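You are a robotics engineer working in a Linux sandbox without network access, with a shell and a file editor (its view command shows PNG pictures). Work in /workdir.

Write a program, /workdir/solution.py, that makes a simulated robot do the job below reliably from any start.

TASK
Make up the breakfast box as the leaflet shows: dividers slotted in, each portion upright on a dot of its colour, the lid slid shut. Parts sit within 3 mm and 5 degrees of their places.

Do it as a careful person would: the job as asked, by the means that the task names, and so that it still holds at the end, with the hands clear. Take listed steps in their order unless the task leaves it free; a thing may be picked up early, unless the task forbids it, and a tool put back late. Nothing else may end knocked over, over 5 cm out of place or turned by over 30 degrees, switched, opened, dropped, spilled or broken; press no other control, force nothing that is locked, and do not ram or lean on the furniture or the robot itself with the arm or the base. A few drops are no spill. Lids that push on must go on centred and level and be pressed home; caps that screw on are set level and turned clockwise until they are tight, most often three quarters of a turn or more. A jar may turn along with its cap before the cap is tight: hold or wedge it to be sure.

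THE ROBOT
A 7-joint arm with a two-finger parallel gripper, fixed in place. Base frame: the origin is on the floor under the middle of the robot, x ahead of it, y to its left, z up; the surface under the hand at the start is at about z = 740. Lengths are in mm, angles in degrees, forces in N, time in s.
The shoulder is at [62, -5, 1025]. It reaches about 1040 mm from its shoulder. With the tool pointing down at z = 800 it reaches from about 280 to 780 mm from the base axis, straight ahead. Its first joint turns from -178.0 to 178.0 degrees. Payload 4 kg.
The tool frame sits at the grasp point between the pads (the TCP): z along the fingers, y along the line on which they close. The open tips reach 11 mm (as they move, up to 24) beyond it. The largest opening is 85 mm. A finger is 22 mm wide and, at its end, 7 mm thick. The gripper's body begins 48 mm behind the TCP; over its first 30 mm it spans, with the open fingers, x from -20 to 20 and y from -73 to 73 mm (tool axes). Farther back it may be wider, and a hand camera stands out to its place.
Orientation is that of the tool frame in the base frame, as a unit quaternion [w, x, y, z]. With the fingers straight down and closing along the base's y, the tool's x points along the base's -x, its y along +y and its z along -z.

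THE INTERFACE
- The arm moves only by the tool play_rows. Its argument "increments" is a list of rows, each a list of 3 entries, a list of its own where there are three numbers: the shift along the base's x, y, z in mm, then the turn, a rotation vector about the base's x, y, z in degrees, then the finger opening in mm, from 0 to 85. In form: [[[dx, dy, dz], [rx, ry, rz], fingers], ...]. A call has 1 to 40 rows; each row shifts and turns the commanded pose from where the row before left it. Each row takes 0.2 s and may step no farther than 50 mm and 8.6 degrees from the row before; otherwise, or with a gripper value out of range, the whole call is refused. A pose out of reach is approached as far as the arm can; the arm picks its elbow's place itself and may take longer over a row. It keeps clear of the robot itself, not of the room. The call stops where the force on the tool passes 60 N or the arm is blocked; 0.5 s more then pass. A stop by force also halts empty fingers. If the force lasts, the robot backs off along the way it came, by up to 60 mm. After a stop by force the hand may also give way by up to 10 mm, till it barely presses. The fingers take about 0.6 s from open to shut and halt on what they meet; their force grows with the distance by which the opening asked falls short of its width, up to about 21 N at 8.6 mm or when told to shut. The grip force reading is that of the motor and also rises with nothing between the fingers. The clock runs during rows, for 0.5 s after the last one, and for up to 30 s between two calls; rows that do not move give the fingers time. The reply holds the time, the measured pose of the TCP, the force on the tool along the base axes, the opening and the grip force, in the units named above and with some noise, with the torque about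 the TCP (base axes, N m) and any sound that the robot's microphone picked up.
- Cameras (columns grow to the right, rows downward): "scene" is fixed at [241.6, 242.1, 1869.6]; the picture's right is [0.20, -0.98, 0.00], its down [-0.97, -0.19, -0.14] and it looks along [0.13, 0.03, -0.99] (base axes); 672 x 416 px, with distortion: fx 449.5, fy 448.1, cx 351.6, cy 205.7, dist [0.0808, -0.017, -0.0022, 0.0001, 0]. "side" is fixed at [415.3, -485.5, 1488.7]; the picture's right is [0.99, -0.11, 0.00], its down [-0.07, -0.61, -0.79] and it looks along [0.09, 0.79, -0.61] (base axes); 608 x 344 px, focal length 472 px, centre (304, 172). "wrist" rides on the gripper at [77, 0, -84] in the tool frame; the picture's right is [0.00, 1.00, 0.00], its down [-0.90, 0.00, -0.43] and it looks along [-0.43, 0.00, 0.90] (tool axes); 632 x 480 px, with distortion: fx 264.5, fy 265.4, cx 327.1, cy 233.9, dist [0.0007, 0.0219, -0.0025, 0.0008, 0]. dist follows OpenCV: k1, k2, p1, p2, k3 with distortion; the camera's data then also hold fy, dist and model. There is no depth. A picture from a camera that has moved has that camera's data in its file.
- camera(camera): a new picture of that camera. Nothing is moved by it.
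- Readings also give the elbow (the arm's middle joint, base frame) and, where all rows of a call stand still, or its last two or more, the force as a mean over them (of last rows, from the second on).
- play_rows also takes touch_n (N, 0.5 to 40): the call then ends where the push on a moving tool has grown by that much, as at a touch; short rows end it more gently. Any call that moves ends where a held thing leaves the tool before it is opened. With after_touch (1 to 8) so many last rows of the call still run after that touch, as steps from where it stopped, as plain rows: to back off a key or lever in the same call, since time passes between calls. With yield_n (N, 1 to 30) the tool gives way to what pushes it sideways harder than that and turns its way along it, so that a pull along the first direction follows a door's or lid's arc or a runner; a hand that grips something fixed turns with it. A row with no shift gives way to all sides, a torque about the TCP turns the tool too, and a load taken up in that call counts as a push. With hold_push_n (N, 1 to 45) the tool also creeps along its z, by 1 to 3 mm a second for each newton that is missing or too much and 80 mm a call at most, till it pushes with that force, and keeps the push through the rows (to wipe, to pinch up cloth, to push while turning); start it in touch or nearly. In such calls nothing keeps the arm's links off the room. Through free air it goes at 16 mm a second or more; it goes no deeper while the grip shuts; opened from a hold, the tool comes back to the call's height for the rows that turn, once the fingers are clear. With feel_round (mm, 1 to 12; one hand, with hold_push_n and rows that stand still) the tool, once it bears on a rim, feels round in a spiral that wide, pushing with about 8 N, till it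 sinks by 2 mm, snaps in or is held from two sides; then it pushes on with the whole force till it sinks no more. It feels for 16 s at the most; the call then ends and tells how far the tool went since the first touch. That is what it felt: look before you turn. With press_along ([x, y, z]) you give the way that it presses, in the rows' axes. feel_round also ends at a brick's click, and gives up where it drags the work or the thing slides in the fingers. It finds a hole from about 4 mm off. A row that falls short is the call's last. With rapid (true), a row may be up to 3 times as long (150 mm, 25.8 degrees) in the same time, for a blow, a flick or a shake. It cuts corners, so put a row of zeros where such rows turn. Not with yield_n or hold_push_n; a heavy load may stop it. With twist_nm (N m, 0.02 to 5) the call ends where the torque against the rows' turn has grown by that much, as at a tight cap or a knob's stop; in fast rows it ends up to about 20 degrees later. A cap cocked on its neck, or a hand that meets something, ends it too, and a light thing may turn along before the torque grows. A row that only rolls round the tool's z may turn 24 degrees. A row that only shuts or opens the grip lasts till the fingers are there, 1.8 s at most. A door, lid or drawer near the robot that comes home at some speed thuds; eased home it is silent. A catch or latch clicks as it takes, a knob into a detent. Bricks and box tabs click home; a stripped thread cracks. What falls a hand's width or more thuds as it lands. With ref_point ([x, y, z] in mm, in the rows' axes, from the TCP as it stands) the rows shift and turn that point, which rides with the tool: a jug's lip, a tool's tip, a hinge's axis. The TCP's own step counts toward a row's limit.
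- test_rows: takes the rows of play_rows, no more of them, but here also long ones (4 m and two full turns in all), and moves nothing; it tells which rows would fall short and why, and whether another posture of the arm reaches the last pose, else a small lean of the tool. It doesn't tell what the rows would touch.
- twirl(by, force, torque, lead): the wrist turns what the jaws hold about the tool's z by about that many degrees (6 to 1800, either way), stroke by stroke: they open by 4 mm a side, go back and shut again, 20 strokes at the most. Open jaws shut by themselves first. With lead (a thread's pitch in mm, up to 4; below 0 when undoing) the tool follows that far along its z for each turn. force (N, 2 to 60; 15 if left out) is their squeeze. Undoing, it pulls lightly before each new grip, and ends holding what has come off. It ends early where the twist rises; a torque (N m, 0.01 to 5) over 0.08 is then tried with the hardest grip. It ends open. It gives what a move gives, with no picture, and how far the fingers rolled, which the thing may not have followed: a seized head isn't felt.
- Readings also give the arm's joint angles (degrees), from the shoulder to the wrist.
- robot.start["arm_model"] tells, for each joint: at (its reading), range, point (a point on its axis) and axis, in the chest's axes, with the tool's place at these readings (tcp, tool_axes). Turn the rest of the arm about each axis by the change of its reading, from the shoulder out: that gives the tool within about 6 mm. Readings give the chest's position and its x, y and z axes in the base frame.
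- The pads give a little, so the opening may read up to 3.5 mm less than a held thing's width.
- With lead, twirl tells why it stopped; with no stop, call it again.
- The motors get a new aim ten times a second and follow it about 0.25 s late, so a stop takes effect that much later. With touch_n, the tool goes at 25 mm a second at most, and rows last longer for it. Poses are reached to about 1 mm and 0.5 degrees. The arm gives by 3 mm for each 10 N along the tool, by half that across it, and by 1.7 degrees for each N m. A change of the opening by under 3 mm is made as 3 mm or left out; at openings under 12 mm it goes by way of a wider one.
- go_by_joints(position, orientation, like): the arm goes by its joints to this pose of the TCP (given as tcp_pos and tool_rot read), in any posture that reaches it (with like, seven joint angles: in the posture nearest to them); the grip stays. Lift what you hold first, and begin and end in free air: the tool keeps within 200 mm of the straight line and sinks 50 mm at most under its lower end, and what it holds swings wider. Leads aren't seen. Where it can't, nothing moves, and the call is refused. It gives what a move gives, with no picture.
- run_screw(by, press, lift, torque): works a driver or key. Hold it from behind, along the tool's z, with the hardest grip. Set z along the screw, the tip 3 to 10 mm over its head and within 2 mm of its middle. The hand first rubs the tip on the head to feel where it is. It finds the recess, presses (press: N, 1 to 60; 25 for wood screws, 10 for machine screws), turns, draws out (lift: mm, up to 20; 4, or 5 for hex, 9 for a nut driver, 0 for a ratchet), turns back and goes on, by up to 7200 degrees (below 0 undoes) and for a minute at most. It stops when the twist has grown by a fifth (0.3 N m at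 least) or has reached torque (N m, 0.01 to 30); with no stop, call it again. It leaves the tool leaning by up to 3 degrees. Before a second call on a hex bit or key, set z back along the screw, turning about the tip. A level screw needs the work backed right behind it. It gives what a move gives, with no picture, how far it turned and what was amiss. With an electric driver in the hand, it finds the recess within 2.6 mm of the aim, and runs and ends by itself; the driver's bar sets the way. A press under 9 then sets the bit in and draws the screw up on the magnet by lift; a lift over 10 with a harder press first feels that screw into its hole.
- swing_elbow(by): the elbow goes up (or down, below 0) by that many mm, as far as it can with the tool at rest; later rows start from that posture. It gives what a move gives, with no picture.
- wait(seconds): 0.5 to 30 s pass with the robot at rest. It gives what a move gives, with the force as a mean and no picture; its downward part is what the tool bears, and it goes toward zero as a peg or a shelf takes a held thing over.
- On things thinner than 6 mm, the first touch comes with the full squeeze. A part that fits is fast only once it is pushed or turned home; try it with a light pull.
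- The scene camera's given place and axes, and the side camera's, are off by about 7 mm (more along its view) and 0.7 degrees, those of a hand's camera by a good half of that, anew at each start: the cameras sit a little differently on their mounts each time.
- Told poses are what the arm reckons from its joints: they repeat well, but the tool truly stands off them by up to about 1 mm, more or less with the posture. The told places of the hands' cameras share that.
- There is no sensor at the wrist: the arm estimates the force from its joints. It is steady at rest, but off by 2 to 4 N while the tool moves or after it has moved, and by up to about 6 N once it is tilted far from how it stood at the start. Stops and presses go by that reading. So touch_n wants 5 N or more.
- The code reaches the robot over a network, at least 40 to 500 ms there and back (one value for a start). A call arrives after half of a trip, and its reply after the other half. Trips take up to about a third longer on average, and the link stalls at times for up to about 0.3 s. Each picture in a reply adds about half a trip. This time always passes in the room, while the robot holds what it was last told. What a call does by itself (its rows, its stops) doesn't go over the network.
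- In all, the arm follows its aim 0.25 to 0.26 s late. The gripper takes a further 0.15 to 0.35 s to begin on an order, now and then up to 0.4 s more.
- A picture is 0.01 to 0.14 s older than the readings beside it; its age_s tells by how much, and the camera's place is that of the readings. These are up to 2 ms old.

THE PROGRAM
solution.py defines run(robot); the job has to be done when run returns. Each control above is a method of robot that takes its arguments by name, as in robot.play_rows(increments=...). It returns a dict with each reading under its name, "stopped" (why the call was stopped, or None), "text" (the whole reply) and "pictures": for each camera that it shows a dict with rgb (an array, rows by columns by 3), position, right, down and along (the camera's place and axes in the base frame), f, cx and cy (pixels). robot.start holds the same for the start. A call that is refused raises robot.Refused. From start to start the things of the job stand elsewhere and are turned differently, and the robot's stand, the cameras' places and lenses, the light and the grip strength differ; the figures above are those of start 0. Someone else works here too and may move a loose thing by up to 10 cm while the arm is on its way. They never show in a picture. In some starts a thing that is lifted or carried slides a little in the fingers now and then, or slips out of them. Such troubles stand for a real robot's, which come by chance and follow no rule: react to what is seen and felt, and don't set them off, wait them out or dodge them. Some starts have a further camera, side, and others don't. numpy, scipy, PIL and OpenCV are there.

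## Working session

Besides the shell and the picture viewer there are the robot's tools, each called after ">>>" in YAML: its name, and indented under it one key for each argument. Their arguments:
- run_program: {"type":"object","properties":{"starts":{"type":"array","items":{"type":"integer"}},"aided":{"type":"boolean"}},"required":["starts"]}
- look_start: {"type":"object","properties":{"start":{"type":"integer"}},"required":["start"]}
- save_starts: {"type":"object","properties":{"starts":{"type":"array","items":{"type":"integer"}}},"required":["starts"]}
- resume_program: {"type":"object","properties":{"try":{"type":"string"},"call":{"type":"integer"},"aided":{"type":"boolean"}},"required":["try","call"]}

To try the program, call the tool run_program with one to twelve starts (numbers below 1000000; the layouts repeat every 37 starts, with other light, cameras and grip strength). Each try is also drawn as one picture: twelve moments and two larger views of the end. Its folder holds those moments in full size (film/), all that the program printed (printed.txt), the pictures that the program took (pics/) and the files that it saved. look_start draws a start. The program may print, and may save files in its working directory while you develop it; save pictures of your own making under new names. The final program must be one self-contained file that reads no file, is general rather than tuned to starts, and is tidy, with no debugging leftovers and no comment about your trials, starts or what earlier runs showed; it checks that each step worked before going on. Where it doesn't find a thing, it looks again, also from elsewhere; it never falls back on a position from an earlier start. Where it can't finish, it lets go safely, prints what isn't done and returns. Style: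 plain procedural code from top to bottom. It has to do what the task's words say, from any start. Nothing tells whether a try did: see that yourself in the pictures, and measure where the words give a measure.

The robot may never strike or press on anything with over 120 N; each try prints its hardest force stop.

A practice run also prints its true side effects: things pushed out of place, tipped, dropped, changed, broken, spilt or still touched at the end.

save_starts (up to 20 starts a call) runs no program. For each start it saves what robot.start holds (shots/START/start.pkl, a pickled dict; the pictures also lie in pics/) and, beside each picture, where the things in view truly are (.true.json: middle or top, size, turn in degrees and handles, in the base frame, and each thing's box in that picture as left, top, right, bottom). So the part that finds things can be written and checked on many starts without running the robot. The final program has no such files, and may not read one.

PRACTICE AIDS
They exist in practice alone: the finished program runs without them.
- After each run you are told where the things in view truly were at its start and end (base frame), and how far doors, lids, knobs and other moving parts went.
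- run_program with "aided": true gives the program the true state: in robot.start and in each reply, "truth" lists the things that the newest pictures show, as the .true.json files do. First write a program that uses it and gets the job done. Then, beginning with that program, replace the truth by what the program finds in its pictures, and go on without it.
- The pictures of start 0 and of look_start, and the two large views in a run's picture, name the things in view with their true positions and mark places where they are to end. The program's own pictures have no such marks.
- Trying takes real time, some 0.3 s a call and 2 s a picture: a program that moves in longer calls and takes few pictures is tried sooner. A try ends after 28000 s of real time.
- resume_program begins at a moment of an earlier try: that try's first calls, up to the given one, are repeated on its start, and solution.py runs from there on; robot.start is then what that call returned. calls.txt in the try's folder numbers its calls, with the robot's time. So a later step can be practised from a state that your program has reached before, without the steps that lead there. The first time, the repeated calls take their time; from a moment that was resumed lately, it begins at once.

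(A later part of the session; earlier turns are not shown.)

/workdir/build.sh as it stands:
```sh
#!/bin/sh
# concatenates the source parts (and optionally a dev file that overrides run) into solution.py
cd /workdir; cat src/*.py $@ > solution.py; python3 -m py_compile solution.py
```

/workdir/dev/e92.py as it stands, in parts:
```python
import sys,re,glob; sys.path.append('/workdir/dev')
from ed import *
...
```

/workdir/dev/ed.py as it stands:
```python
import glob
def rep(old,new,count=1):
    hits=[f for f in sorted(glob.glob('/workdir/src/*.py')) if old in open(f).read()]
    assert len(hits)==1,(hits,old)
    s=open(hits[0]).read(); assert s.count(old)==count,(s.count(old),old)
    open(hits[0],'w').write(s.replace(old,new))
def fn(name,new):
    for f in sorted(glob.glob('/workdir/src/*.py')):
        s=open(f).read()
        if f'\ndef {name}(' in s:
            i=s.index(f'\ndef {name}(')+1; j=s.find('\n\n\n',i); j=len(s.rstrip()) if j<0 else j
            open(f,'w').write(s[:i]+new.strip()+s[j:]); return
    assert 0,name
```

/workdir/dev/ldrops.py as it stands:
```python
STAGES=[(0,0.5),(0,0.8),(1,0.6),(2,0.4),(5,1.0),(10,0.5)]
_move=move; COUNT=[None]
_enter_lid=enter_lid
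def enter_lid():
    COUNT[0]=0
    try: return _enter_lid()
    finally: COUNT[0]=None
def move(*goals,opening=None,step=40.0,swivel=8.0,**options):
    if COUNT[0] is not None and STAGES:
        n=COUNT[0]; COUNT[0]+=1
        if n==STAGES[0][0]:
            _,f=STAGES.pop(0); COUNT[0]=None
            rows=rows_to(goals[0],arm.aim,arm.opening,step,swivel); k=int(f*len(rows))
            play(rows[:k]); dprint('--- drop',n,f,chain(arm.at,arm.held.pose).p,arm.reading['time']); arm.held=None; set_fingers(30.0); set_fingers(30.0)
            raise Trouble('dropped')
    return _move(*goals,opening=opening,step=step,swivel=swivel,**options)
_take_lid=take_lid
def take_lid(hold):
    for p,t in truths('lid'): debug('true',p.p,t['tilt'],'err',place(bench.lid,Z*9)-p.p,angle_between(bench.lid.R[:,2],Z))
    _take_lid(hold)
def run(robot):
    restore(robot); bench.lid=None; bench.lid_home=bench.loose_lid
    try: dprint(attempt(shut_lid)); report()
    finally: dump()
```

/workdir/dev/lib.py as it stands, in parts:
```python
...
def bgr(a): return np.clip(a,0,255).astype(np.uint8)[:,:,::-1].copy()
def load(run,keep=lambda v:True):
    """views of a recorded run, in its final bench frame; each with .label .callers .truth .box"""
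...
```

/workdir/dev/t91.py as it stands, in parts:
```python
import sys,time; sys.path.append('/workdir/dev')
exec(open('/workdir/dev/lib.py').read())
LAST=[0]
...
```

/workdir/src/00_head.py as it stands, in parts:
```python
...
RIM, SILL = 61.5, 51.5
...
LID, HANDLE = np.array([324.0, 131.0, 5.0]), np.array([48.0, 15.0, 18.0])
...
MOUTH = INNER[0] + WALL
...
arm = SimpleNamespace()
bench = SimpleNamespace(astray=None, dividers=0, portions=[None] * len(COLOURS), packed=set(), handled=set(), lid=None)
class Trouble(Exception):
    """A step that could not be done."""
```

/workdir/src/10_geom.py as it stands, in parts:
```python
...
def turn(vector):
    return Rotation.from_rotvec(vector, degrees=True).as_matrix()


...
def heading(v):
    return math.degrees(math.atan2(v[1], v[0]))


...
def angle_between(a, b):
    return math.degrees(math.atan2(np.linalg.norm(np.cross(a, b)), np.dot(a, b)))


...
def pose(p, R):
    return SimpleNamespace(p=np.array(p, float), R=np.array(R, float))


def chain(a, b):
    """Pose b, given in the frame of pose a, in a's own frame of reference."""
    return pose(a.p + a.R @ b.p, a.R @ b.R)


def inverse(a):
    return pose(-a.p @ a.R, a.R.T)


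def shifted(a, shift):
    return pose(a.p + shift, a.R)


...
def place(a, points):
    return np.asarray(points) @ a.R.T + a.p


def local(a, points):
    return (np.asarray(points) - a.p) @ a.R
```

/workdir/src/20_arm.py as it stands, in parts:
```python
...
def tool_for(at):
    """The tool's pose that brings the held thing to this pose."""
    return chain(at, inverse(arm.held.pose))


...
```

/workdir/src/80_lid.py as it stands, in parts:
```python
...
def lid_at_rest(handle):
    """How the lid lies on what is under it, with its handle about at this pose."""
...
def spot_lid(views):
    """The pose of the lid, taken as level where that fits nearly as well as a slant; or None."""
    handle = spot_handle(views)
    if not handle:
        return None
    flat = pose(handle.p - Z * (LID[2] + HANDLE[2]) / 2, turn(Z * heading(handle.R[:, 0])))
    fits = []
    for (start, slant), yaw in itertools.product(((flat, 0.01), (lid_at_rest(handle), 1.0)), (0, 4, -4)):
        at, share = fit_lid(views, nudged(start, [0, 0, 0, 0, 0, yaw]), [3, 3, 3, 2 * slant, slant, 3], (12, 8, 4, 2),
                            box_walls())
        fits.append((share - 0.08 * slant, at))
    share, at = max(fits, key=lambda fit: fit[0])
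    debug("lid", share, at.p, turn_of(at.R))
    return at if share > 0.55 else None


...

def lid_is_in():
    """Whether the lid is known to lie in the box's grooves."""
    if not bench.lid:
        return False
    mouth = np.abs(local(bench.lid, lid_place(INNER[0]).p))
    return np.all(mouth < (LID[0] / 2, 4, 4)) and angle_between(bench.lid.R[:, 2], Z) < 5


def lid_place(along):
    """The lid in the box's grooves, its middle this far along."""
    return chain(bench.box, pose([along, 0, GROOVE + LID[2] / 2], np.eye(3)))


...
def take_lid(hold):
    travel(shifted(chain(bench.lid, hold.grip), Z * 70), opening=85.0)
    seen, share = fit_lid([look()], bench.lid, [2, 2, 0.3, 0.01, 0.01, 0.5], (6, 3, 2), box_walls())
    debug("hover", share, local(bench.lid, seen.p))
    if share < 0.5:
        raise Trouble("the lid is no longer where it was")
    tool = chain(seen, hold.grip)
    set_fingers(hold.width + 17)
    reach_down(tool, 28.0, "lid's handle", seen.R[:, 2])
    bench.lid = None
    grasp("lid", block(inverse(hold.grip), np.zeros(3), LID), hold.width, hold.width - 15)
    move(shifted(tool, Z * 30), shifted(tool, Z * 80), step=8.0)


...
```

>>> resume_program:
  try: "056_start1017"
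  call: 652
  aided: true

```text
start 1017: the program ran to its end; ended at 2017 s after 402 calls; force stops 0; side effects: none; picture: runs/058_start1017/film.png
truly, at the start (base frame, mm): long divider middle [335.0, 420.0, 770.0], turned -45.0 degrees; short divider middle [104.0, 688.0, 770.0], turned 45.0 degrees; short divider middle [134.0, 658.0, 770.0], turned 45.0 degrees; short divider middle [163.0, 629.0, 770.0], turned 45.0 degrees; short divider middle [193.0, 599.0, 770.0], turned 45.0 degrees; strawberry jam jar middle [553.0, 161.0, 772.0], turned 9.0 degrees; marmalade jar middle [752.0, 130.0, 759.0], turned -136.0 degrees; plum jam jar middle [708.0, 68.0, 763.0], turned 161.0 degrees; nut spread jar middle [651.0, 179.0, 772.0], turned -91.0 degrees; biscuit roll middle [594.0, 346.0, 772.0], turned -45.0 degrees; green tea tin middle [613.0, 112.0, 771.0], turned 2.0 degrees; ground coffee tin middle [807.0, 189.0, 762.0], turned -34.0 degrees; creamer tub middle [503.0, 101.0, 769.0], turned 166.0 degrees; creamer tub middle [595.0, 240.0, 769.0], turned -51.0 degrees; sugar drum middle [524.0, 252.0, 769.0], turned -144.0 degrees; sliding lid middle [269.0, 353.0, 760.0], turned -45.0 degrees
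truly, at the end (base frame, mm): long divider middle [420.0, 498.0, 772.0], turned -48.0 degrees; short divider middle [484.0, 427.0, 772.0], turned 42.0 degrees; short divider middle [441.0, 475.0, 772.0], turned 42.0 degrees; short divider middle [398.0, 522.0, 772.0], turned 42.0 degrees; short divider middle [355.0, 569.0, 772.0], turned 42.0 degrees; strawberry jam jar middle [356.0, 617.0, 778.0], turned -128.0 degrees; marmalade jar middle [400.0, 568.0, 778.0], turned -60.0 degrees; plum jam jar middle [443.0, 521.0, 778.0], turned -112.0 degrees; nut spread jar middle [484.0, 473.0, 778.0], turned -49.0 degrees; biscuit roll middle [526.0, 428.0, 778.0], turned 87.0 degrees; green tea tin middle [307.0, 574.0, 777.0], turned -136.0 degrees; ground coffee tin middle [351.0, 526.0, 777.0], turned 128.0 degrees; creamer tub middle [395.0, 479.0, 775.0], turned 28.0 degrees; creamer tub middle [436.0, 432.0, 775.0], turned 80.0 degrees; sugar drum middle [479.0, 384.0, 775.0], turned 167.0 degrees; sliding lid middle [423.0, 495.0, 818.0], turned -48.0 degrees
shut Trouble: the box is not seen beside the lid
shut Trouble: the box is not seen beside the lid
shut Trouble: the box is not seen beside the lid
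shut Trouble: the box is not seen beside the lid
```

```bash
cd /workdir && cat runs/058_start1017/debug.txt | cut -c1-150
```

```text
shut handle 1.47 0.81
shut lid 0.91 [  -0.3 -192.9   -4. ] [-0. -0. -0.]
shut grip [-1.  0.  0.] 8.0
shut grip [-1.  0.  0.] 8.0
shut true [  -0.2 -193.2    4.7] 0 err [-0.2  0.3  0.3] 0.0
shut hover 0.9 [-0.2  0.1  0.2]
--- drop 0 0.5 [ 90.  -92.3  74.2] 1300.0
Trouble: dropped
shut handle 1.43 0.7
shut lid 0.8 [ 86.1 -99.5  39. ] [41.6 -0.1 -0.1]
shut grip [0.9 0.  0.5] -14.22
shut grip [-0.8  0.   0.6] 4.0
shut true [  85.4 -106.2   45.7] 42 err [0.7 0.7 0.1] 41.64
shut hover 0.79 [0.4 0.2 0.6]
shut handle 1.47 0.8
shut lid 0.92 [  -1.5 -193.4   -4. ] [-0.  -0.   0.1]
shut grip [-1.  0.  0.] 8.0
shut true [  -2.3 -193.9    4.7] 0 err [0.8 0.5 0.3] 0.0
shut hover 0.92 [0.1 0.  0.2]
--- drop 0 0.8 [151.  -19.8  73.2] 1388.9
Trouble: dropped
shut handle 0.64 0.0
shut handle 1.46 0.91
shut lid 0.86 [152.5 -19.6  60. ] [-5.5  0.2  0.3]
shut grip [-1.  0.  0.] 8.0
shut grip [-1.  0.  0.] 8.0
shut true [151.8 -18.5  69.7] 6 err [ 0.7 -0.2 -0.7] 5.46
shut hover 0.77 [-0.4 -0.   0.6]
--- drop 1 0.6 [190.1   7.8  73.5] 1444.4
Trouble: dropped
shut handle 0.65 0.0
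shut handle 1.45 0.81
shut lid 0.53 [192.6   8.3  50. ] [-0.   0.  -1.5]
shut handle 1.45 0.72
shut lid 0.8 [190.    8.6  51.9] [ 5.  18.3  0.7]
shut grip [-1.  0.  0.] 8.0
shut grip [-1.  0.  0.] 8.0
shut true [191.4   8.4  60.7] 19 err [ 1.4 -0.5 -0.3] 19.01
shut hover 0.82 [-0.8  0.1  0.1]
shut box 0.8 [-0.6 -0.2  0.6] 1.28
--- drop 2 0.4 [245.6 -20.5  73.6] 1517.9
Trouble: dropped
shut handle 0.67 0.0
shut handle 1.43 0.89
shut lid 0.85 [243.9 -22.1  40.7] [-5.5 14.  -1.8]
shut grip [-1.  0.  0.] 8.0
shut grip [-1.  0.  0.] 8.0
shut true [245.2 -21.3  49.7] 15 err [ 0.9  0.  -0.3] 15.03
shut hover 0.87 [-0.  -0.   0.4]
shut box 0.84 [-0.7 -0.2  0.6] 0.69
--- drop 5 1.0 [326.9 -12.1  55. ] 1592.1
Trouble: dropped
shut handle 0.67 0.0
shut handle 1.44 0.89
shut lid 0.85 [325.2 -12.7  21.3] [-0.6 11.5 -7. ]
shut grip [-1.  0.  0.] 8.0
shut grip [-1.  0.  0.] 8.0
shut true [326.5 -12.1  30.7] 12 err [ 0.5 -0.6 -0.6] 11.47
shut hover 0.88 [-0.1  0.   0.4]
shut box 0.82 [-0.1 -0.   0.4] -0.06
--- drop 10 0.5 [278.5  -2.   54.5] 1676.7
Trouble: dropped
shut handle 0.64 0.0
shut handle 1.45 0.86
shut lid 0.73 [276.4  -1.6  49.9] [ 0.   0.  -1.1]
shut grip [-1.  0.  0.] 8.0
shut grip [-1.  0.  0.] 8.0
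shut true [277.7  -1.5  60.7] 1 err [-1.3 -0.1 -1.7] 0.0
shut hover 0.71 [ 2.4 -0.2  0.2]
shut lag 1730.0 [-4.9  0.5 -1.5] [-0.1  0.1 -0.3] [ 6.   0.6 -6. ]
shut held lid 0.79 [0.  0.1 1.1] [ 0.1 -4.3 -0.5] true-seen None
shut lag 1733.6 [-5.1  1.9 -2.5] [-0.2 -0.6  1.7] [ 6.3  2.9 -6.2]
shut held lid 0.63 [-0.8  0.3  0.9] [-0.2 -1.7  0.6] true-seen None
shut box 0.06 [ 1.  -2.2  0.3] -3.11
Trouble: the box is not seen beside the lid
shut lag 1739.0 [-5.6  0.3 -1.5] [-0.   0.3  0.1] [ 6.3  1.3 -4.8]
   STOP shut 1742.0 play_rows stopped in row 9: the force on the tool changed by as much a [279.  -2.  83.]
shut handle 0.53 0.0
shut handle 1.45 0.85
shut lid 0.72 [276.6  -0.3  49.9] [ 0.   0.  -1.4]
shut grip [-1.  0.  0.] 8.0
shut grip [-1.  0.  0.] 8.0
shut true [277.7  -0.1  60.7] 1 err [-1.1 -0.2 -1.8] 0.0
shut hover 0.72 [2.2 0.1 0.3]
shut held lid 0.81 [-1.5  0.2  1.2] [ 0.1 -4.7 -0.6] true-seen None
shut held lid 0.63 [-0.7  0.2  0.7] [-0.  -1.7  0.6] true-seen None
shut box 0.19 [-0.   1.   0.1] 11.42
Trouble: the box is not seen beside the lid
shut lag 1807.1 [-4.3 -0.2 -0.6] [0.1 0.7 0.1] [ 5.9 -0.8 -3. ]
   STOP shut 1810.1 play_rows stopped in row 9: the force on the tool changed by as much a [279.   0.  84.]
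shut handle 0.48 0.0
shut handle 1.46 0.88
shut lid 0.78 [276.8   1.8  50.4] [ 0.   0.  -1.6]
shut grip [-1.  0.  0.] 8.0
shut grip [-1.  0.  0.] 8.0
shut true [278.4   2.   60.7] 1 err [-1.6 -0.2 -1.3] 0.0
shut hover 0.75 [2.5 0.2 0.1]
shut lag 1861.9 [-4.6  0.3 -1.3] [ 0.1  0.2 -0.8] [ 4.5  0.8 -4.7]
shut held lid 0.75 [ 0.6 -0.   1.2] [ 0.  -4.  -0.6] true-seen None
shut box 0.16 [ 0.   1.1 -1. ] 6.75
Trouble: the box is not seen beside the lid
shut lag 1870.7 [-5.5 -0.8 -0.4] [-0.2  0.2  0.1] [ 5.7  1.8 -4.2]
   STOP shut 1873.6 play_rows stopped in row 9: the force on the tool changed by as much a [279.   2.  83.]
shut handle 0.41 0.0
shut handle 1.46 0.88
shut lid 0.77 [275.2   3.1  50.2] [ 0.   0.  -1.9]
shut grip [-1.  0.  0.] 8.0
shut grip [-1.  0.  0.] 8.0
shut true [276.3   2.7  60.7] 1 err [-1.1  0.4 -1.5] 0.0
shut hover 0.76 [ 2.  -0.1  0.3]
shut lag 1925.7 [3.8 1.2 1.4] [ 0.1 -0.  -0.3] [-3.3 -0.  -8. ]
shut held lid 0.8 [-0.8  0.2  1.1] [ 0.1 -4.2 -0.6] true-seen None
shut box 0.14 [ 0.   0.1 -0.9] 3.17
Trouble: the box is not seen beside the lid
shut lag 1936.8 [-5.6 -0.7 -0.5] [-0.   0.5 -0. ] [ 6.4  1.2 -2.4]
shut handle 0.34 0.0
shut handle 1.46 0.9
shut lid 0.75 [275.2   4.8  50.6] [ 0.   0.  -2.4]
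shut gap 0.69 [271.4   0.3  65.9]
shut lag 2005.3 [3.7 1.8 0.8] [ 0.2  0.1 -0. ] [ 2.8  0.8 -1.9]
shut gap 0.75 [ 3.6  0.4 66.2]
True
box [ 3.6 16.   0. ] -2.7 stra -2.7,0.9; marm -0.8,0.4; plum -1.1,0.7; nut  -2.0,-1.3; bisc -4.5,-0.5; gree -3.8,-0.3; grou -2.7,-0.1; crea -2.3,0.9; 
```

```bash
cd /workdir && cat > dev/e93.py <<'EOF'
import sys,re,glob; sys.path.append('/workdir/dev')
from ed import *
fn('lid_is_in','''
def lid_is_in():
    """Whether the lid is known to be in the grooves: it lies level in the box's mouth, lower than the rim."""
    if not bench.lid or angle_between(bench.lid.R[:, 2], Z) > 4.5:
        return False
    along, across, up = local(bench.lid, place(bench.box, [MOUTH, 0, RIM]))
    return abs(along) < LID[0] / 2 and abs(across) < 6 and 1 < up < 18
''')
rep('''    return at if share > 0.55 else None''','''    return at if share > 0.62 else None''')
EOF
python3 dev/e93.py; sed -i 's/^STAGES=.*/STAGES=[(0,0.2),(0,0.35),(0,0.65),(3,0.5),(7,0.6),(9,1.0)]/' dev/ldrops.py; ./build.sh dev/rec.py dev/_state.py dev/ldrops.py
```

```text
(no output)
```

>>> resume_program:
  try: "056_start1017"
  call: 652
  aided: true

```text
start 1017: the program ran to its end; ended at 1699 s after 252 calls; force stops 0; side effects: none; picture: runs/059_start1017/film.png
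truly, at the start (base frame, mm): long divider middle [335.0, 420.0, 770.0], turned -45.0 degrees; short divider middle [104.0, 688.0, 770.0], turned 45.0 degrees; short divider middle [134.0, 658.0, 770.0], turned 45.0 degrees; short divider middle [163.0, 629.0, 770.0], turned 45.0 degrees; short divider middle [193.0, 599.0, 770.0], turned 45.0 degrees; strawberry jam jar middle [553.0, 161.0, 772.0], turned 9.0 degrees; marmalade jar middle [752.0, 130.0, 759.0], turned -136.0 degrees; plum jam jar middle [708.0, 68.0, 763.0], turned 161.0 degrees; nut spread jar middle [651.0, 179.0, 772.0], turned -91.0 degrees; biscuit roll middle [594.0, 346.0, 772.0], turned -45.0 degrees; green tea tin middle [613.0, 112.0, 771.0], turned 2.0 degrees; ground coffee tin middle [807.0, 189.0, 762.0], turned -34.0 degrees; creamer tub middle [503.0, 101.0, 769.0], turned 166.0 degrees; creamer tub middle [595.0, 240.0, 769.0], turned -51.0 degrees; sugar drum middle [524.0, 252.0, 769.0], turned -144.0 degrees; sliding lid middle [269.0, 353.0, 760.0], turned -45.0 degrees
truly, at the end (base frame, mm): long divider middle [422.0, 474.0, 772.0], turned -47.0 degrees; short divider middle [488.0, 404.0, 772.0], turned 43.0 degrees; short divider middle [444.0, 451.0, 772.0], turned 43.0 degrees; short divider middle [400.0, 498.0, 772.0], turned 43.0 degrees; short divider middle [357.0, 544.0, 772.0], turned 43.0 degrees; strawberry jam jar middle [359.0, 590.0, 778.0], turned -128.0 degrees; marmalade jar middle [402.0, 542.0, 778.0], turned -59.0 degrees; plum jam jar middle [446.0, 496.0, 778.0], turned -111.0 degrees; nut spread jar middle [489.0, 448.0, 778.0], turned -48.0 degrees; biscuit roll middle [533.0, 403.0, 778.0], turned 88.0 degrees; green tea tin middle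 [311.0, 546.0, 777.0], turned -135.0 degrees; ground coffee tin middle [355.0, 499.0, 777.0], turned 129.0 degrees; creamer tub middle [399.0, 452.0, 775.0], turned 29.0 degrees; creamer tub middle [442.0, 406.0, 775.0], turned 82.0 degrees; sugar drum middle [487.0, 358.0, 775.0], turned 168.0 degrees; sliding lid middle [620.0, 247.0, 813.0], turned -51.0 degrees
shut Trouble: the lid is not seen in the hand
shut Trouble: the lid is not seen on the box
shut Trouble: the lid is not seen on the box
shut Trouble: the lid is not seen on the box
shut Trouble: the lid is not seen on the box
shut Trouble: the lid is not seen on the box
shut Trouble: the lid is not seen on the box
```

```bash
cd /workdir && grep -v "handle\|grip \[-1" runs/059_start1017/debug.txt | cut -c1-220
```

```text
shut lid 0.91 [  -0.3 -192.9   -4. ] [-0. -0. -0.]
shut true [  -0.2 -193.2    4.7] 0 err [-0.2  0.3  0.3] 0.0
shut hover 0.92 [0.1 0.  0.3]
--- drop 0 0.2 [  38.  -149.5   74.4] 1299.1
Trouble: dropped
shut lid 0.82 [  36.9 -147.3    5.6] [ 7.6  0.1 -0.5]
shut true [  36.6 -149.3   14.7] 8 err [ 0.3  0.8 -0.2] 7.58
shut hover 0.92 [-0.2 -0.2  0.2]
--- drop 0 0.35 [ 87.3 -90.7  80.7] 1340.3
Trouble: dropped
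shut lid 0.8 [ 86.7 -96.2  40.3] [43.6 -0.1 -0.1]
shut grip [0.9 0.  0.5] -17.64
shut grip [-0.8  0.   0.6] 1.62
shut true [  86.1 -102.7   47.7] 43 err [ 0.6  0.2 -0.9] 43.63
shut hover 0.78 [0.9 0.3 0.7]
shut lid 0.91 [  -1.8 -193.2   -4. ] [-0. -0.  0.]
shut true [  -2.3 -193.9    4.7] 0 err [0.5 0.7 0.4] 0.0
shut hover 0.89 [-0.1 -0.   0.2]
--- drop 0 0.65 [113.6 -62.7  73.8] 1428.5
Trouble: dropped
shut lid 0.95 [114.2 -61.2  64.2] [-0.  0.  0.]
shut true [113.7 -62.4  73.7] 0 err [ 0.6  1.2 -0.5] 0.0
shut hover 0.88 [-0.3 -1.2  0.6]
shut box 0.84 [-0.3 -0.2  0.4] 0.41
--- drop 3 0.5 [343.7 -14.4  66.2] 1483.3
Trouble: dropped
shut lid 0.95 [343.4 -14.   -4.6] [ 0.   0.  -7.3]
shut true [342.8 -14.2   4.7] 0 err [ 0.7  0.3 -0.3] 0.0
shut hover 0.86 [-0.1 -0.2  0.5]
shut box 0.84 [-0.2 -0.3  0.5] 0.2
--- drop 7 0.6 [321.4 -20.   55.8] 1554.6
Trouble: dropped
shut lid 0.86 [321.7 -19.8  22. ] [-0.6 11.5 -7.3]
shut true [323.  -19.9  31.7] 12 err [ 0.5  0.  -0.9] 11.54
shut hover 0.84 [-0.3 -0.1  0.3]
shut lag 1607.7 [-3.2 -0.9 -2.9] [ 0.5  0.7 -0.6] [ 4.1  0.3 -1. ]
shut held lid 0.45 [-2.  -0.   2.1] [ 1.4 -2.7 -1.3] true-seen None
Trouble: the lid is not seen in the hand
   STOP shut 1615.2 play_rows stopped in row 5: the force on the tool changed by as much a [327. -20.  82.]
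shut lid 0.69 [319.7 -19.5  47.1] [-0.   0.  -6.5]
shut gap 0.27 [328.2  -1.5  65.7]
Trouble: the lid is not seen on the box
shut gap 0.17 [328.5  -1.1  65.9]
Trouble: the lid is not seen on the box
shut gap 0.33 [307.3  -0.6  66. ]
Trouble: the lid is not seen on the box
shut gap 0.35 [306.6  -0.5  66. ]
Trouble: the lid is not seen on the box
shut gap 0.25 [328.7  -0.8  65.7]
Trouble: the lid is not seen on the box
shut gap 0.29 [328.9  -1.   65.6]
Trouble: the lid is not seen on the box
False
box [22.4  0.8  0. ] -1.9 stra 0.3,1.0; marm 0.7,-0.4; plum 0.3,0.3; nut  0.8,-1.1; bisc -0.3,0.3; gree -0.4,-0.1; grou -0.0,-0.1; crea 0.4,-0.1; crea -0.7,-0.1; suga 1.1,-0.1; lid [301.  -10.8  57.7]
```

```bash
cd /workdir && cat > dev/pv.py <<'EOF'
"""pv.py RUN T0 T1 COLS: wrist views between two robot times"""
import sys; sys.path.append('/workdir/dev')
exec(open('/workdir/dev/lib.py').read())
t0,t1,cols=float(sys.argv[2]),float(sys.argv[3]),int(sys.argv[4])
V=[v for v in load(sys.argv[1],lambda v:t0<=v.time<=t1) if v.rgb is not None and v.on_hand]
ims=[]
for v in V:
    im=bgr(v.rgb); cv2.putText(im,f'{v.time} {v.callers[1]}',(5,20),0,0.7,(0,255,0),2); ims.append(im)
while len(ims)%cols: ims.append(ims[0]*0)
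cv2.imwrite('v/a.png',np.vstack([np.hstack(ims[i:i+cols]) for i in range(0,len(ims),cols)]))
EOF
python3 dev/pv.py 059_start1017 1590 1610 2
```

```text
(no output)
```

View /workdir/v/a.png

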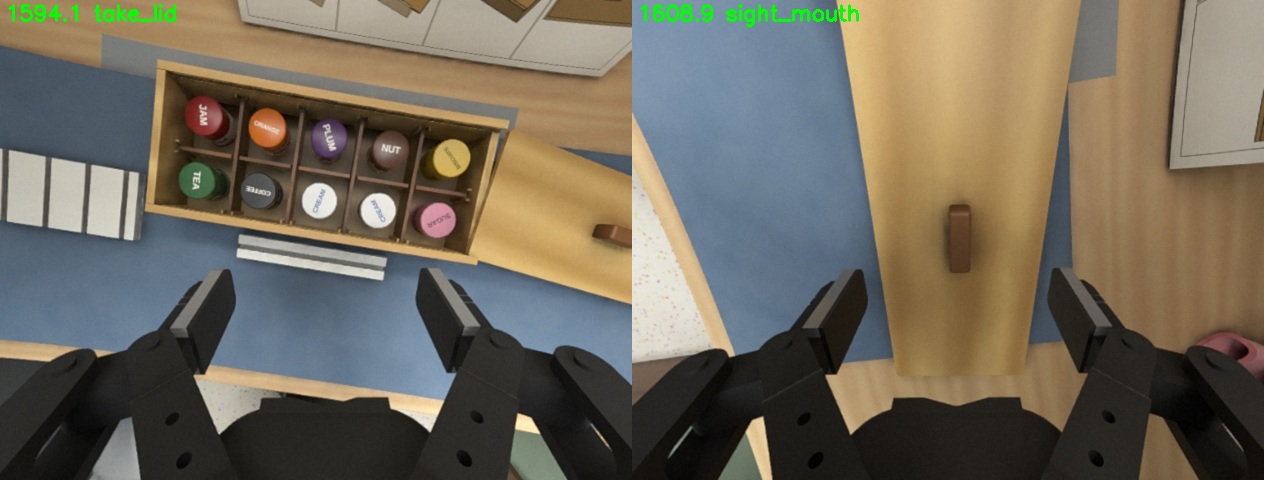

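```bash
cd /workdir && cat > dev/e94.py <<'EOF'
import sys,re,glob; sys.path.append('/workdir/dev')
from ed import *
fn('lid_is_in','''
def lid_depth(at):
    """How far a lid at this pose reaches past the box's mouth."""
    seen = chain(inverse(bench.box), at)
    return MOUTH - seen.p[0] + np.abs(seen.R[0]) @ LID / 2


def lid_is_in():
    """Whether the lid is known to be well in the grooves: it lies level in the box's mouth, lower than the rim."""
    if not bench.lid or angle_between(bench.lid.R[:, 2], Z) > 4.5:
        return False
    _, across, up = local(bench.lid, place(bench.box, [MOUTH, 0, RIM]))
    return lid_depth(bench.lid) > 45 and abs(across) < 6 and 1 < up < 18
''')
rep('''    move(shifted(tool, Z * 30), shifted(tool, Z * 80), step=8.0)''','''    if 0 < lid_depth(seen) < 50:
        move(shifted(tool, bench.box.R @ [lid_depth(seen) + 8, 0, 2]), step=5.0)
    move(shifted(arm.aim, Z * 80), step=8.0)''')
rep('''def take_lid(hold):
''','''def take_lid(hold):
    """Take the lid by its handle and lift it; one that may be caught in the box's mouth is drawn out first."""
''')
rep('''    if share < 0.5:
        raise Trouble("the lid is not seen on the box")''','''    if share < 0.5:
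        bench.lid = None
        raise Trouble("the lid is not seen on the box")''')
EOF
python3 dev/e94.py; sed -i 's/^STAGES=.*/STAGES=[(7,0.6),(8,0.7),(9,1.0),(10,0.6)]/' dev/ldrops.py; ./build.sh dev/rec.py dev/_state.py dev/ldrops.py
```

```text
(no output)
```

>>> resume_program:
  try: "056_start1017"
  call: 652
  aided: true

```text
start 1017: the program ran to its end; ended at 2106 s after 449 calls; force stops 0; side effects: none; picture: runs/060_start1017/film.png
truly, at the start (base frame, mm): long divider middle [335.0, 420.0, 770.0], turned -45.0 degrees; short divider middle [104.0, 688.0, 770.0], turned 45.0 degrees; short divider middle [134.0, 658.0, 770.0], turned 45.0 degrees; short divider middle [163.0, 629.0, 770.0], turned 45.0 degrees; short divider middle [193.0, 599.0, 770.0], turned 45.0 degrees; strawberry jam jar middle [553.0, 161.0, 772.0], turned 9.0 degrees; marmalade jar middle [752.0, 130.0, 759.0], turned -136.0 degrees; plum jam jar middle [708.0, 68.0, 763.0], turned 161.0 degrees; nut spread jar middle [651.0, 179.0, 772.0], turned -91.0 degrees; biscuit roll middle [594.0, 346.0, 772.0], turned -45.0 degrees; green tea tin middle [613.0, 112.0, 771.0], turned 2.0 degrees; ground coffee tin middle [807.0, 189.0, 762.0], turned -34.0 degrees; creamer tub middle [503.0, 101.0, 769.0], turned 166.0 degrees; creamer tub middle [595.0, 240.0, 769.0], turned -51.0 degrees; sugar drum middle [524.0, 252.0, 769.0], turned -144.0 degrees; sliding lid middle [269.0, 353.0, 760.0], turned -45.0 degrees
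truly, at the end (base frame, mm): long divider middle [307.0, 716.0, 771.0], turned -51.0 degrees; short divider middle [368.0, 641.0, 772.0], turned 39.0 degrees; short divider middle [327.0, 691.0, 771.0], turned 39.0 degrees; short divider middle [286.0, 740.0, 771.0], turned 39.0 degrees; short divider middle [246.0, 790.0, 770.0], turned 39.0 degrees; strawberry jam jar middle [247.0, 846.0, 772.0], turned -135.0 degrees; marmalade jar middle [288.0, 790.0, 773.0], turned -65.0 degrees; plum jam jar middle [330.0, 737.0, 774.0], turned -115.0 degrees; nut spread jar middle [372.0, 682.0, 775.0], turned -52.0 degrees; biscuit roll middle [410.0, 632.0, 776.0], turned 86.0 degrees; green tea tin middle [195.0, 804.0, 777.0], turned -141.0 degrees; ground coffee tin middle [234.0, 754.0, 778.0], turned 125.0 degrees; creamer tub middle [278.0, 698.0, 777.0], turned 25.0 degrees; creamer tub middle [321.0, 644.0, 778.0], turned 78.0 degrees; sugar drum middle [362.0, 589.0, 779.0], turned 165.0 degrees; sliding lid middle [580.0, 374.0, 760.0], turned -47.0 degrees
shut Trouble: the lid is not seen in the hand
shut Trouble: the lid is not seen in the hand
shut Trouble: the lid is not seen in the hand
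shut Trouble: the box is not seen beside the lid
shut Trouble: the box is not seen beside the lid
shut Trouble: the box is not seen beside the lid
shut Trouble: the box is not seen beside the lid
shut Trouble: the box is not seen beside the lid
shut Trouble: the lid is not seen in the hand
```

```bash
cd /workdir && grep -v "handle\|grip \[-1" runs/060_start1017/debug.txt | cut -c1-220
```

```text
shut lid 0.92 [  -0.2 -192.8   -3.9] [-0. -0. -0.]
shut true [  -0.2 -193.2    4.7] 0 err [-0.   0.4  0.4] 0.0
shut hover 0.92 [ 0.  -0.1  0.2]
shut box 0.83 [-0.6 -0.4  0.4] 0.59
--- drop 7 0.6 [320.9 -18.8  55.8] 1323.0
Trouble: dropped
shut lid 0.89 [321.5 -18.9  22.1] [-0.6 11.5 -7. ]
shut true [322.3 -19.2  31.7] 12 err [ 1.   0.3 -0.8] 11.54
shut hover 0.88 [-0.2  0.   0.5]
shut box 0.81 [-0.3 -0.   0.4] -0.33
--- drop 8 0.7 [307.   -7.4  55.2] 1401.7
Trouble: dropped
shut lid 0.64 [303.1  -6.1  42.9] [-0.   0.  -2.7]
shut true [306.   -7.2  55.7] 3 err [-2.9  1.  -3.7] 0.0
shut hover 0.59 [1.  0.4 0.1]
shut lag 1453.9 [ 5.1 -0.7  1. ] [0.3 0.7 0.2] [-3.7  0.3 -1.5]
shut held lid 0.42 [-1.2  0.1 -1. ] [-0.9  1.6  0.7] true-seen None
Trouble: the lid is not seen in the hand
shut lid 0.95 [315.5  -5.   -4.8] [ 0.   0.  -3.5]
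shut true [315.2  -5.1   4.7] 0 err [ 0.3  0.  -0.5] 0.0
shut hover 0.81 [-0.1 -0.6  0.7]
shut held lid 0.73 [-1.4 -0.3  0.6] [0.2 1.6 0.9] true-seen None
shut held lid 0.77 [-0.1  0.2 -0.4] [-0.1 -1.2 -0.7] true-seen None
shut box 0.69 [-0.1  0.2  0.6] -0.3
--- drop 9 1.0 [179.2  29.8  55.2] 1550.6
Trouble: dropped
shut lid 0.76 [177.5  31.5  43.5] [ 0.  -0.   3.8]
shut true [178.7  29.6  57.7] 2 err [-1.2  1.9 -5.2] 0.0
shut hover 0.51 [ 3.  -0.6  0.4]
shut lag 1603.6 [ 7.6  0.9 -0.6] [ 0.1  0.8 -0.7] [-8.6 -1.6  2. ]
shut lag 1608.9 [-4.   0.5 -2.8] [0.1 0.7 0.3] [7.1 1.4 0.4]
shut held lid 0.48 [ 3.4 -1.5 -0.1] [-0.4  2.6  0.3] true-seen None
Trouble: the lid is not seen in the hand
   STOP shut 1617.8 play_rows stopped in row 9: the force on the tool changed by as much a [180.  31.  81.]
shut lid 0.77 [176.9  32.7  44.8] [0.  0.  2.7]
shut true [177.3  31.   57.7] 2 err [-0.4  1.7 -3.8] 0.0
shut hover 0.6 [ 2.6 -0.7  0.3]
shut lag 1672.1 [ 5.5  0.9 -0. ] [ 0.1  0.5 -0.7] [-4.7 -2.1  1.4]
shut lag 1677.3 [-5.4  0.7 -3.6] [-0.   0.3  0.2] [ 6.   0.6 -0.6]
shut held lid 0.41 [ 3.4 -0.8  0.9] [-1.5  0.3 -0.1] true-seen None
Trouble: the lid is not seen in the hand
   STOP shut 1686.0 play_rows stopped in row 9: the force on the tool changed by as much a [179.  31.  81.]
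shut lid 0.77 [174.8  33.2  45.2] [0. 0. 2.]
shut true [175.2  31.7  58.7] 2 err [-0.3  1.5 -4.4] 0.0
shut hover 0.6 [ 2.3 -0.6  0.2]
shut lag 1740.0 [5.5 0.6 0.2] [-0.1  0.7 -0.4] [-5.8  2.3 -0.2]
shut held lid 0.7 [ 0.9 -0.   2.3] [-1.  -3.9  1.3] true-seen None
shut held lid 0.71 [ 1.1 -0.6 -2.6] [2.  0.2 1. ] true-seen None
shut box 0.13 [-0.  -0.8  0.2] -10.85
Trouble: the box is not seen beside the lid
shut lag 1754.3 [-5.7  0.2  0.2] [ 0.  -0.3  0.1] [ 7.   2.6 -3.3]
   STOP shut 1756.9 play_rows stopped in row 9: the force on the tool changed by as much a [177.  34.  83.]
shut lid 0.74 [174.1  35.5  45.7] [0.  0.  1.6]
shut true [174.5  33.8  58.7] 2 err [-0.3  1.6 -4. ] 0.0
shut hover 0.6 [ 2.2 -0.3  0.3]
shut lag 1809.6 [7.5 1.  0.5] [-0.   0.5 -0.7] [-7.1  0.5 -0.2]
shut lag 1814.8 [-3.6  0.8 -1.8] [ 0.   0.1 -0.6] [ 4.   0.4 -5.4]
shut held lid 0.79 [ 1.2 -0.1  0.8] [-1.1 -3.2  1.1] true-seen None
shut held lid 0.77 [-1.   1.   1.2] [ 0.3 -0.4 -1.8] true-seen None
shut box 0.42 [-0.   0.6  2.7] 9.68
Trouble: the box is not seen beside the lid
shut lag 1823.6 [-6.5  0.2 -0.1] [0.3 0.  0.3] [ 8.6 -0.1 -1.8]
   STOP shut 1826.6 play_rows stopped in row 9: the force on the tool changed by as much a [179.  36.  80.]
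shut lid 0.76 [177.   38.   45.1] [0.  0.  0.7]
shut true [177.3  36.6  57.7] 2 err [-0.3  1.3 -3.6] 0.0
shut hover 0.63 [ 2.5 -0.7  0.2]
shut lag 1878.8 [6.5 0.5 0.4] [-0.   0.5 -0.6] [-6.4  1.3 -1.9]
shut held lid 0.8 [-0.4 -0.   2.7] [-0.3 -5.5  0.5] true-seen None
shut held lid 0.59 [ 0.1  0.6 -0.6] [ 1.5 -0.7 -0.2] true-seen None
shut box 0.11 [ 0.1 -1.1  2.6] 0.93
Trouble: the box is not seen beside the lid
shut lag 1893.0 [-6.3 -0.8 -0.5] [-0.1 -0.3  0.3] [ 9.5  1.6 -4.8]
   STOP shut 1895.3 play_rows stopped in row 8: the force on the tool changed by as much a [185.  37.  92.]
shut lid 0.74 [184.1  39.1  43.6] [ 0.   0.  -0.3]
shut true [185.1  37.4  57.7] 2 err [-1.   1.7 -5.1] 0.0
shut hover 0.57 [ 2.3 -0.4  0.4]
shut lag 1947.4 [11.   2.1  0.6] [-0.2  0.6 -0.7] [-8.5  2.   0.3]
shut held lid 0.59 [ 1.1 -0.2  1.7] [-1.2 -2.7  1.7] true-seen None
shut lag 1956.1 [-0.1  1.8  1.6] [-0.7  0.5  1.8] [ 1.1  6.2 -2.8]
shut held lid 0.53 [-0.8  1.1  1.8] [ 2.  -0.1 -1.1] true-seen None
shut box 0.09 [-0.  -2.4  1.1] -5.53
Trouble: the box is not seen beside the lid
shut lag 1961.6 [-5.9  0.  -0.2] [ 0.   0.1 -0.2] [ 7.1  2.4 -4. ]
   STOP shut 1964.2 play_rows stopped in row 9: the force on the tool changed by as much a [191.  39.  86.]
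shut lid 0.8 [189.4  40.8  44. ] [ 0.   0.  -0.8]
shut true [190.   39.5  57.7] 2 err [-0.6  1.3 -4.7] 0.0
shut hover 0.55 [ 2.7 -0.4  0.3]
shut lag 2015.7 [10.1  1.4  0.4] [-0.1  0.6 -0.9] [-8.9  3.   1.6]
shut lag 2021.2 [-4.8  0.9 -2.2] [-0.3  0.5 -0.6] [ 7.1  1.2 -1.1]
shut held lid 0.63 [ 0.6 -0.6  3. ] [-0.1 -3.7  1.2] true-seen None
shut lag 2024.9 [-4.6  1.   0.5] [-0.2 -0.   1.5] [ 6.   1.9 -5.9]
shut held lid 0.64 [-0.1  1.1 -0.2] [ 1.6 -1.4 -1.2] true-seen None
shut box 0.06 [ 0.  -2.3  0.3] -4.52
Trouble: the box is not seen beside the lid
shut lag 2030.4 [-4.5 -0.1 -0.7] [-0.1  0.7  0. ] [ 7.1  2.1 -4.3]
   STOP shut 2032.4 play_rows stopped in row 6: the force on the tool changed by as much a [196.  40.  97.]
shut lid 0.75 [194.1  42.5  43.3] [ 0.   0.  -1.6]
shut true [195.   40.2  56.7] 3 err [-0.8  2.3 -4.4] 0.0
shut hover 0.55 [ 2.5 -0.8  0.4]
shut lag 2083.9 [10.   0.1  0.7] [-0.1  0.7 -0.8] [-6.7  1.5 -1.6]
shut lag 2089.4 [-3.6  0.4 -3.7] [-0.3 -0.4  0.1] [ 7.5  1.7 -2.5]
shut held lid 0.4 [ 1.1 -0.3 -0.1] [-0.8 -0.8  1.3] true-seen None
Trouble: the lid is not seen in the hand
False
box [-229.9   89.9    0. ] -5.6 stra -10.7,4.5 TILT 5; marm -5.4,0.7 TILT 5; plum -1.8,-0.5 TILT 5; nut  3.3,-2.9 TILT 5; bisc 2.1,-5.3 TILT 5; gree -11.3,1.6 TILT 5; grou -11.9,0.1 TILT 5; crea -4.7,-1.4 TILT 5; crea 0.
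```

```bash
cd /workdir && cat > dev/e95.py <<'EOF'
import sys,re,glob; sys.path.append('/workdir/dev')
from ed import *
fn('lid_depth','''
def lid_depth(at):
    """How far a lid's corners may reach into the grooves; 0 unless it lies in the box's mouth, lower than the rim."""
    along, across, up = local(at, place(bench.box, [MOUTH, 0, RIM]))
    return max(0.0, along + LID[0] / 2 + 12) if abs(across) < 6 and 1 < up < 18 else 0.0
''')
fn('lid_is_in','''
def lid_is_in():
    return bool(bench.lid) and lid_depth(bench.lid) > 85 and angle_between(bench.lid.R[:, 2], Z) < 4.5
''')
rep('''    if 0 < lid_depth(seen) < 50:
        move(shifted(tool, bench.box.R @ [lid_depth(seen) + 8, 0, 2]), step=5.0)
''','''    if 0 < lid_depth(seen) < 90:
        eased = pose([*seen.p[:2], lid_place(0.0).p[2]], turn(Z * heading(seen.R[:, 0])))
        move(tool_for(eased), tool_for(shifted(eased, bench.box.R[:, 0] * lid_depth(seen))), step=4.0)
''')
rep('''one that may be caught in the box's mouth is drawn out first."""''','''one that hangs in the box's mouth is levelled and drawn out first."""''')
rep('''((flat, 0.01), (lid_at_rest(handle), 1.0)), (0, 4, -4)):''','''((flat, 0.01), (flat, 1.5), (lid_at_rest(handle), 1.0)), (0, 4, -4)):''')
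rep('''share - 0.08 * slant, at''','''share - 0.05 * (slant > 0.5), at''')
EOF
python3 dev/e95.py; sed -i 's/^STAGES=.*/STAGES=[(7,0.6),(8,0.7),(9,1.0),(10,0.6),(11,0.4)]/' dev/ldrops.py; ./build.sh dev/rec.py dev/_state.py dev/ldrops.py
```

```text
(no output)
```

>>> resume_program:
  try: "056_start1017"
  call: 652
  aided: true

```text
start 1017: the program ran to its end; ended at 1752 s after 264 calls; force stops 0; side effects: none; picture: runs/061_start1017/film.png
truly, at the start (base frame, mm): long divider middle [335.0, 420.0, 770.0], turned -45.0 degrees; short divider middle [104.0, 688.0, 770.0], turned 45.0 degrees; short divider middle [134.0, 658.0, 770.0], turned 45.0 degrees; short divider middle [163.0, 629.0, 770.0], turned 45.0 degrees; short divider middle [193.0, 599.0, 770.0], turned 45.0 degrees; strawberry jam jar middle [553.0, 161.0, 772.0], turned 9.0 degrees; marmalade jar middle [752.0, 130.0, 759.0], turned -136.0 degrees; plum jam jar middle [708.0, 68.0, 763.0], turned 161.0 degrees; nut spread jar middle [651.0, 179.0, 772.0], turned -91.0 degrees; biscuit roll middle [594.0, 346.0, 772.0], turned -45.0 degrees; green tea tin middle [613.0, 112.0, 771.0], turned 2.0 degrees; ground coffee tin middle [807.0, 189.0, 762.0], turned -34.0 degrees; creamer tub middle [503.0, 101.0, 769.0], turned 166.0 degrees; creamer tub middle [595.0, 240.0, 769.0], turned -51.0 degrees; sugar drum middle [524.0, 252.0, 769.0], turned -144.0 degrees; sliding lid middle [269.0, 353.0, 760.0], turned -45.0 degrees
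truly, at the end (base frame, mm): long divider middle [404.0, 490.0, 772.0], turned -45.0 degrees; short divider middle [472.0, 421.0, 772.0], turned 45.0 degrees; short divider middle [427.0, 467.0, 772.0], turned 45.0 degrees; short divider middle [381.0, 513.0, 772.0], turned 45.0 degrees; short divider middle [337.0, 558.0, 772.0], turned 45.0 degrees; strawberry jam jar middle [338.0, 604.0, 778.0], turned -126.0 degrees; marmalade jar middle [382.0, 557.0, 778.0], turned -57.0 degrees; plum jam jar middle [427.0, 512.0, 778.0], turned -109.0 degrees; nut spread jar middle [471.0, 466.0, 778.0], turned -46.0 degrees; biscuit roll middle [517.0, 422.0, 778.0], turned 90.0 degrees; green tea tin middle [291.0, 559.0, 777.0], turned -134.0 degrees; ground coffee tin middle [336.0, 513.0, 777.0], turned 131.0 degrees; creamer tub middle [382.0, 468.0, 775.0], turned 31.0 degrees; creamer tub middle [426.0, 422.0, 775.0], turned 83.0 degrees; sugar drum middle [472.0, 376.0, 775.0], turned 170.0 degrees; sliding lid middle [407.0, 487.0, 818.0], turned -45.0 degrees
```

```bash
cd /workdir && grep -v "handle\|grip \[-1" runs/061_start1017/debug.txt | cut -c1-220 | head -60
```

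```text
shut lid 0.91 [  -0.3 -192.8   -4. ] [-0. -0. -0.]
shut true [  -0.2 -193.2    4.7] 0 err [-0.1  0.4  0.3] 0.0
shut hover 0.89 [ 0.1 -0.1  0.2]
shut box 0.8 [-0.1  0.1  0.6] -0.38
--- drop 7 0.6 [322.1 -19.1  55.7] 1327.5
Trouble: dropped
shut lid 0.9 [321.9 -20.4  21.7] [-0.5 11.4 -7.3]
shut true [323.  -19.9  30.7] 12 err [ 0.7 -0.5 -0.2] 11.43
shut hover 0.86 [-0.3 -0.1  0.5]
shut box 0.79 [-0.6 -0.2  0.6] 0.43
--- drop 8 0.7 [306.2  -6.8  55.2] 1410.9
Trouble: dropped
shut lid 0.87 [305.8  -6.6  46.4] [ 0.1  2.9 -2.2]
shut true [305.3  -6.5  55.7] 3 err [ 1.  -0.2 -0.3] 2.9
shut hover 0.81 [-0.1  0.2  0.4]
shut box 0.83 [-0.3 -0.2  0.2] 0.15
--- drop 9 1.0 [297.3  -3.4  55.1] 1496.4
Trouble: dropped
shut lid 0.88 [297.2  -3.6  48.4] [ 0.2  2.1 -0.8]
shut true [296.8  -3.6  57.7] 2 err [ 0.8 -0.  -0.3] 2.14
shut hover 0.79 [-0.4 -0.1  0.5]
shut box 0.8 [-0.7 -0.   0.6] 0.38
--- drop 10 0.6 [277.7  -3.3  54.7] 1582.4
Trouble: dropped
shut lid 0.87 [277.1  -3.9  51.1] [ 0.3  1.3 -0.9]
shut true [277.   -3.6  60.7] 1 err [ 0.3 -0.3 -0.6] 1.36
shut hover 0.8 [ 0.4 -0.5  0.5]
shut box 0.77 [-0.3  0.1  0.5] 0.57
--- drop 11 0.4 [238.7  -3.6  54.6] 1676.0
Trouble: dropped
shut lid 0.86 [239.   -3.9  52.9] [ 0.2  0.8 -1. ]
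shut gap 0.79 [238.7  -1.8  65.8]
shut gap 0.75 [ 3.5 -0.4 66.2]
True
box [-1.3 -0.9  0. ] -0.4 stra 0.2,1.1; marm 0.6,-0.6; plum 0.2,-0.2; nut  -0.1,-1.2; bisc -0.5,0.7; gree -0.8,0.0; grou -0.4,-0.2; crea -0.1,0.9; crea -0.4,-0.1; suga 0.6,0.3; lid [ 4.   0.  62.7]
```

```bash
cd /workdir && python3 final.py >/dev/null; awk 'length>120 {print NR": "$0}' solution.py
```

```text
506:     """The part of the way from the eye to each point at which it first meets one of these solids, each taken as a block."""
548:     return np.exp(np.stack([light + red / 2 + yellow / 3, light - red / 2 + yellow / 3, light - 2 * yellow / 3], -1)) - 6
563:             gaps = np.min(np.sum(tones ** 2, axis=1)[:, None] - 2 * tones @ pixels.T, axis=0) + np.sum(pixels ** 2, axis=1)
721:         if tool.p[2] > 100 and reach_margin(tool, 20.0, 127.0) > 2 and clearance(tool, 85.0, []) > 15 and not shunned(tool):
765:     return [block(bench.box, dot, (2 * DOT_RADIUS, 2 * DOT_RADIUS, 0.0)) for dot, colour in zip(DOTS, COLOURS) if colour in colours]
943:     """Points all over a solid's surface in its own frame, and their outward normals scaled by the area they stand for."""
950:             parts.append((points * half, (np.tile(Z * end, (count, 1)) if end else outward) * np.pi * half[0] * area / count))
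961:     """How much each pixel speaks for or against a thing of this likeness, and how far off the known solids are there."""
970:         np.minimum(to_alike, to_others), np.where(to_alike < to_others + 4, 0.1, 1.0), in_sight(view, eye + 200 * rays)))
971:     return SimpleNamespace(view=view, depth=depth, evidence=free * cv2.blur(news * likeness - 0.7 * (1 - likeness), (3, 3)))
977:     mask = cv2.dilate(cv2.fillConvexPoly(np.zeros(clue.depth.shape, np.uint8), cv2.convexHull(outline), 1), np.ones((7, 7)))
978:     return SimpleNamespace(view=clue.view, depth=clue.depth, evidence=np.where(mask, np.minimum(clue.evidence, 0), clue.evidence))
988:     """How well a shape in each of these poses covers the evidence in the views, neither sunk into anything nor afloat."""
994:         weight = (clue.view.camera.p[2] - 20) ** 2 / np.linalg.norm(to_eye, axis=1) / np.maximum(to_eye[:, 2], 80) ** 2 / len(clues)
995:         cover += weight * np.sum(np.maximum(np.einsum("nkj,nj->nk", normals, to_eye), 0) * evidence_at(clue, points), axis=1)
1025:     """The likeliest poses of a shape that lies anyhow within reach of a spot, with their scores; found by breeding guesses."""
1089:     """The poses of the dividers of this kind that stand outside the solids that are taken, the nearest to the box first."""
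1105:         at, share = fit_block(views, size, shifted(at, Z * (2.5 - HIGH / 2)), [4, 2, 1, 0.3, 0.3, 1], (6, 3, 2), [box_block()])
1167:         for aside, tilt, yaw in itertools.product(asides, range(0, 45, 5), (0.0, 180.0)) if rolled.R[2, 2] > 0.5 else ():
1170:                 grip = pose(Z * (HIGH / 2 - depth + 11 * abs(R[0, 2])) - aside * level(yaw) - R[:, 2] * tip_reach(THICK), R)
1178:                     return SimpleNamespace(grip=shifted(grip, -Z * give / 3), tool=tool, opening=opening, way=rolled.R[:, 2])
1356:     fits = [(*fit_block(views, divider_size(index), start, spread, (5, 3, 2, 2), solids), doubt) for start, spread, doubt in starts]
1357:     return max(fits, key=lambda fit: fit[1] - fit[2] + hunt_score(clues, plate(fit[0], index), solids) / (best + 0.2))[:2]
1475:         for roll, aside, lean, yaw in itertools.product((0, 15, -15), (0, 4, -4, 8, -8), (0, 15, 30, -15, -30), (90, -90)):
1479:             tools += [tool] * (reachable(tool) and all(clearance(shifted(tool, Z * up), 0.0, moving + fixed, TABLE - 5) > 1.5
1487:                     or np.any((np.array([x.min() < -420, y.min() < -265, y.max() > 90])) & (way[[0, 1, 1]] * (-1, -1, 1) > 0.3))):
1523:             if (np.linalg.norm(moved.pose.p - bench.rack_home) < 35 and clearance(tool, 0.0, [plate(at, index)], TABLE - 5) > 2
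1892:     """Ways to hold a portion, the fingertips this far past its axis and off to the side: the tool's pose on it, the width held."""
1931:     tight = [(depth, offsets, 2.5, 0.45) for offsets in ((0.0,), (-13.0, -7.0, 7.0, 13.0)) for depth in (9.0, 2.0, -3.0)]
1959:         room = 4.0 * cv2.distanceTransform(np.pad(np.uint8(cv2.blur(bare, (3, 3)) > 0.4), 1), cv2.DIST_L2, 5)[1:-1, 1:-1]
1975:     handy = [at for at in lying if any(best_hold(colour, at, grip, width + 16, obstacles(index)) for grip, width in slanted)]
2001:     tools = [pose(point - R[:, 2] * tip_reach(opening) + Z * (np.abs(R[2, :2]) @ [8, opening / 2 + 9]), R) for R in turns]
2035:                 fork = tips_at([*at.p[:2], middle[2] + ASTRIDE] + across * at.R[:, 1] + along * level(ahead), yaw, opening)
2037:                     merit = min(clearance(fork, opening, solids), 1.5) - np.abs([across, along, swing]) @ [0.08, 0.03, 0.01]
2186:                 if miss < 2.3 or (miss < 3 and not best_plan(index, picks_of(index, bench.portions[index]), [dot_place(index)])):
```

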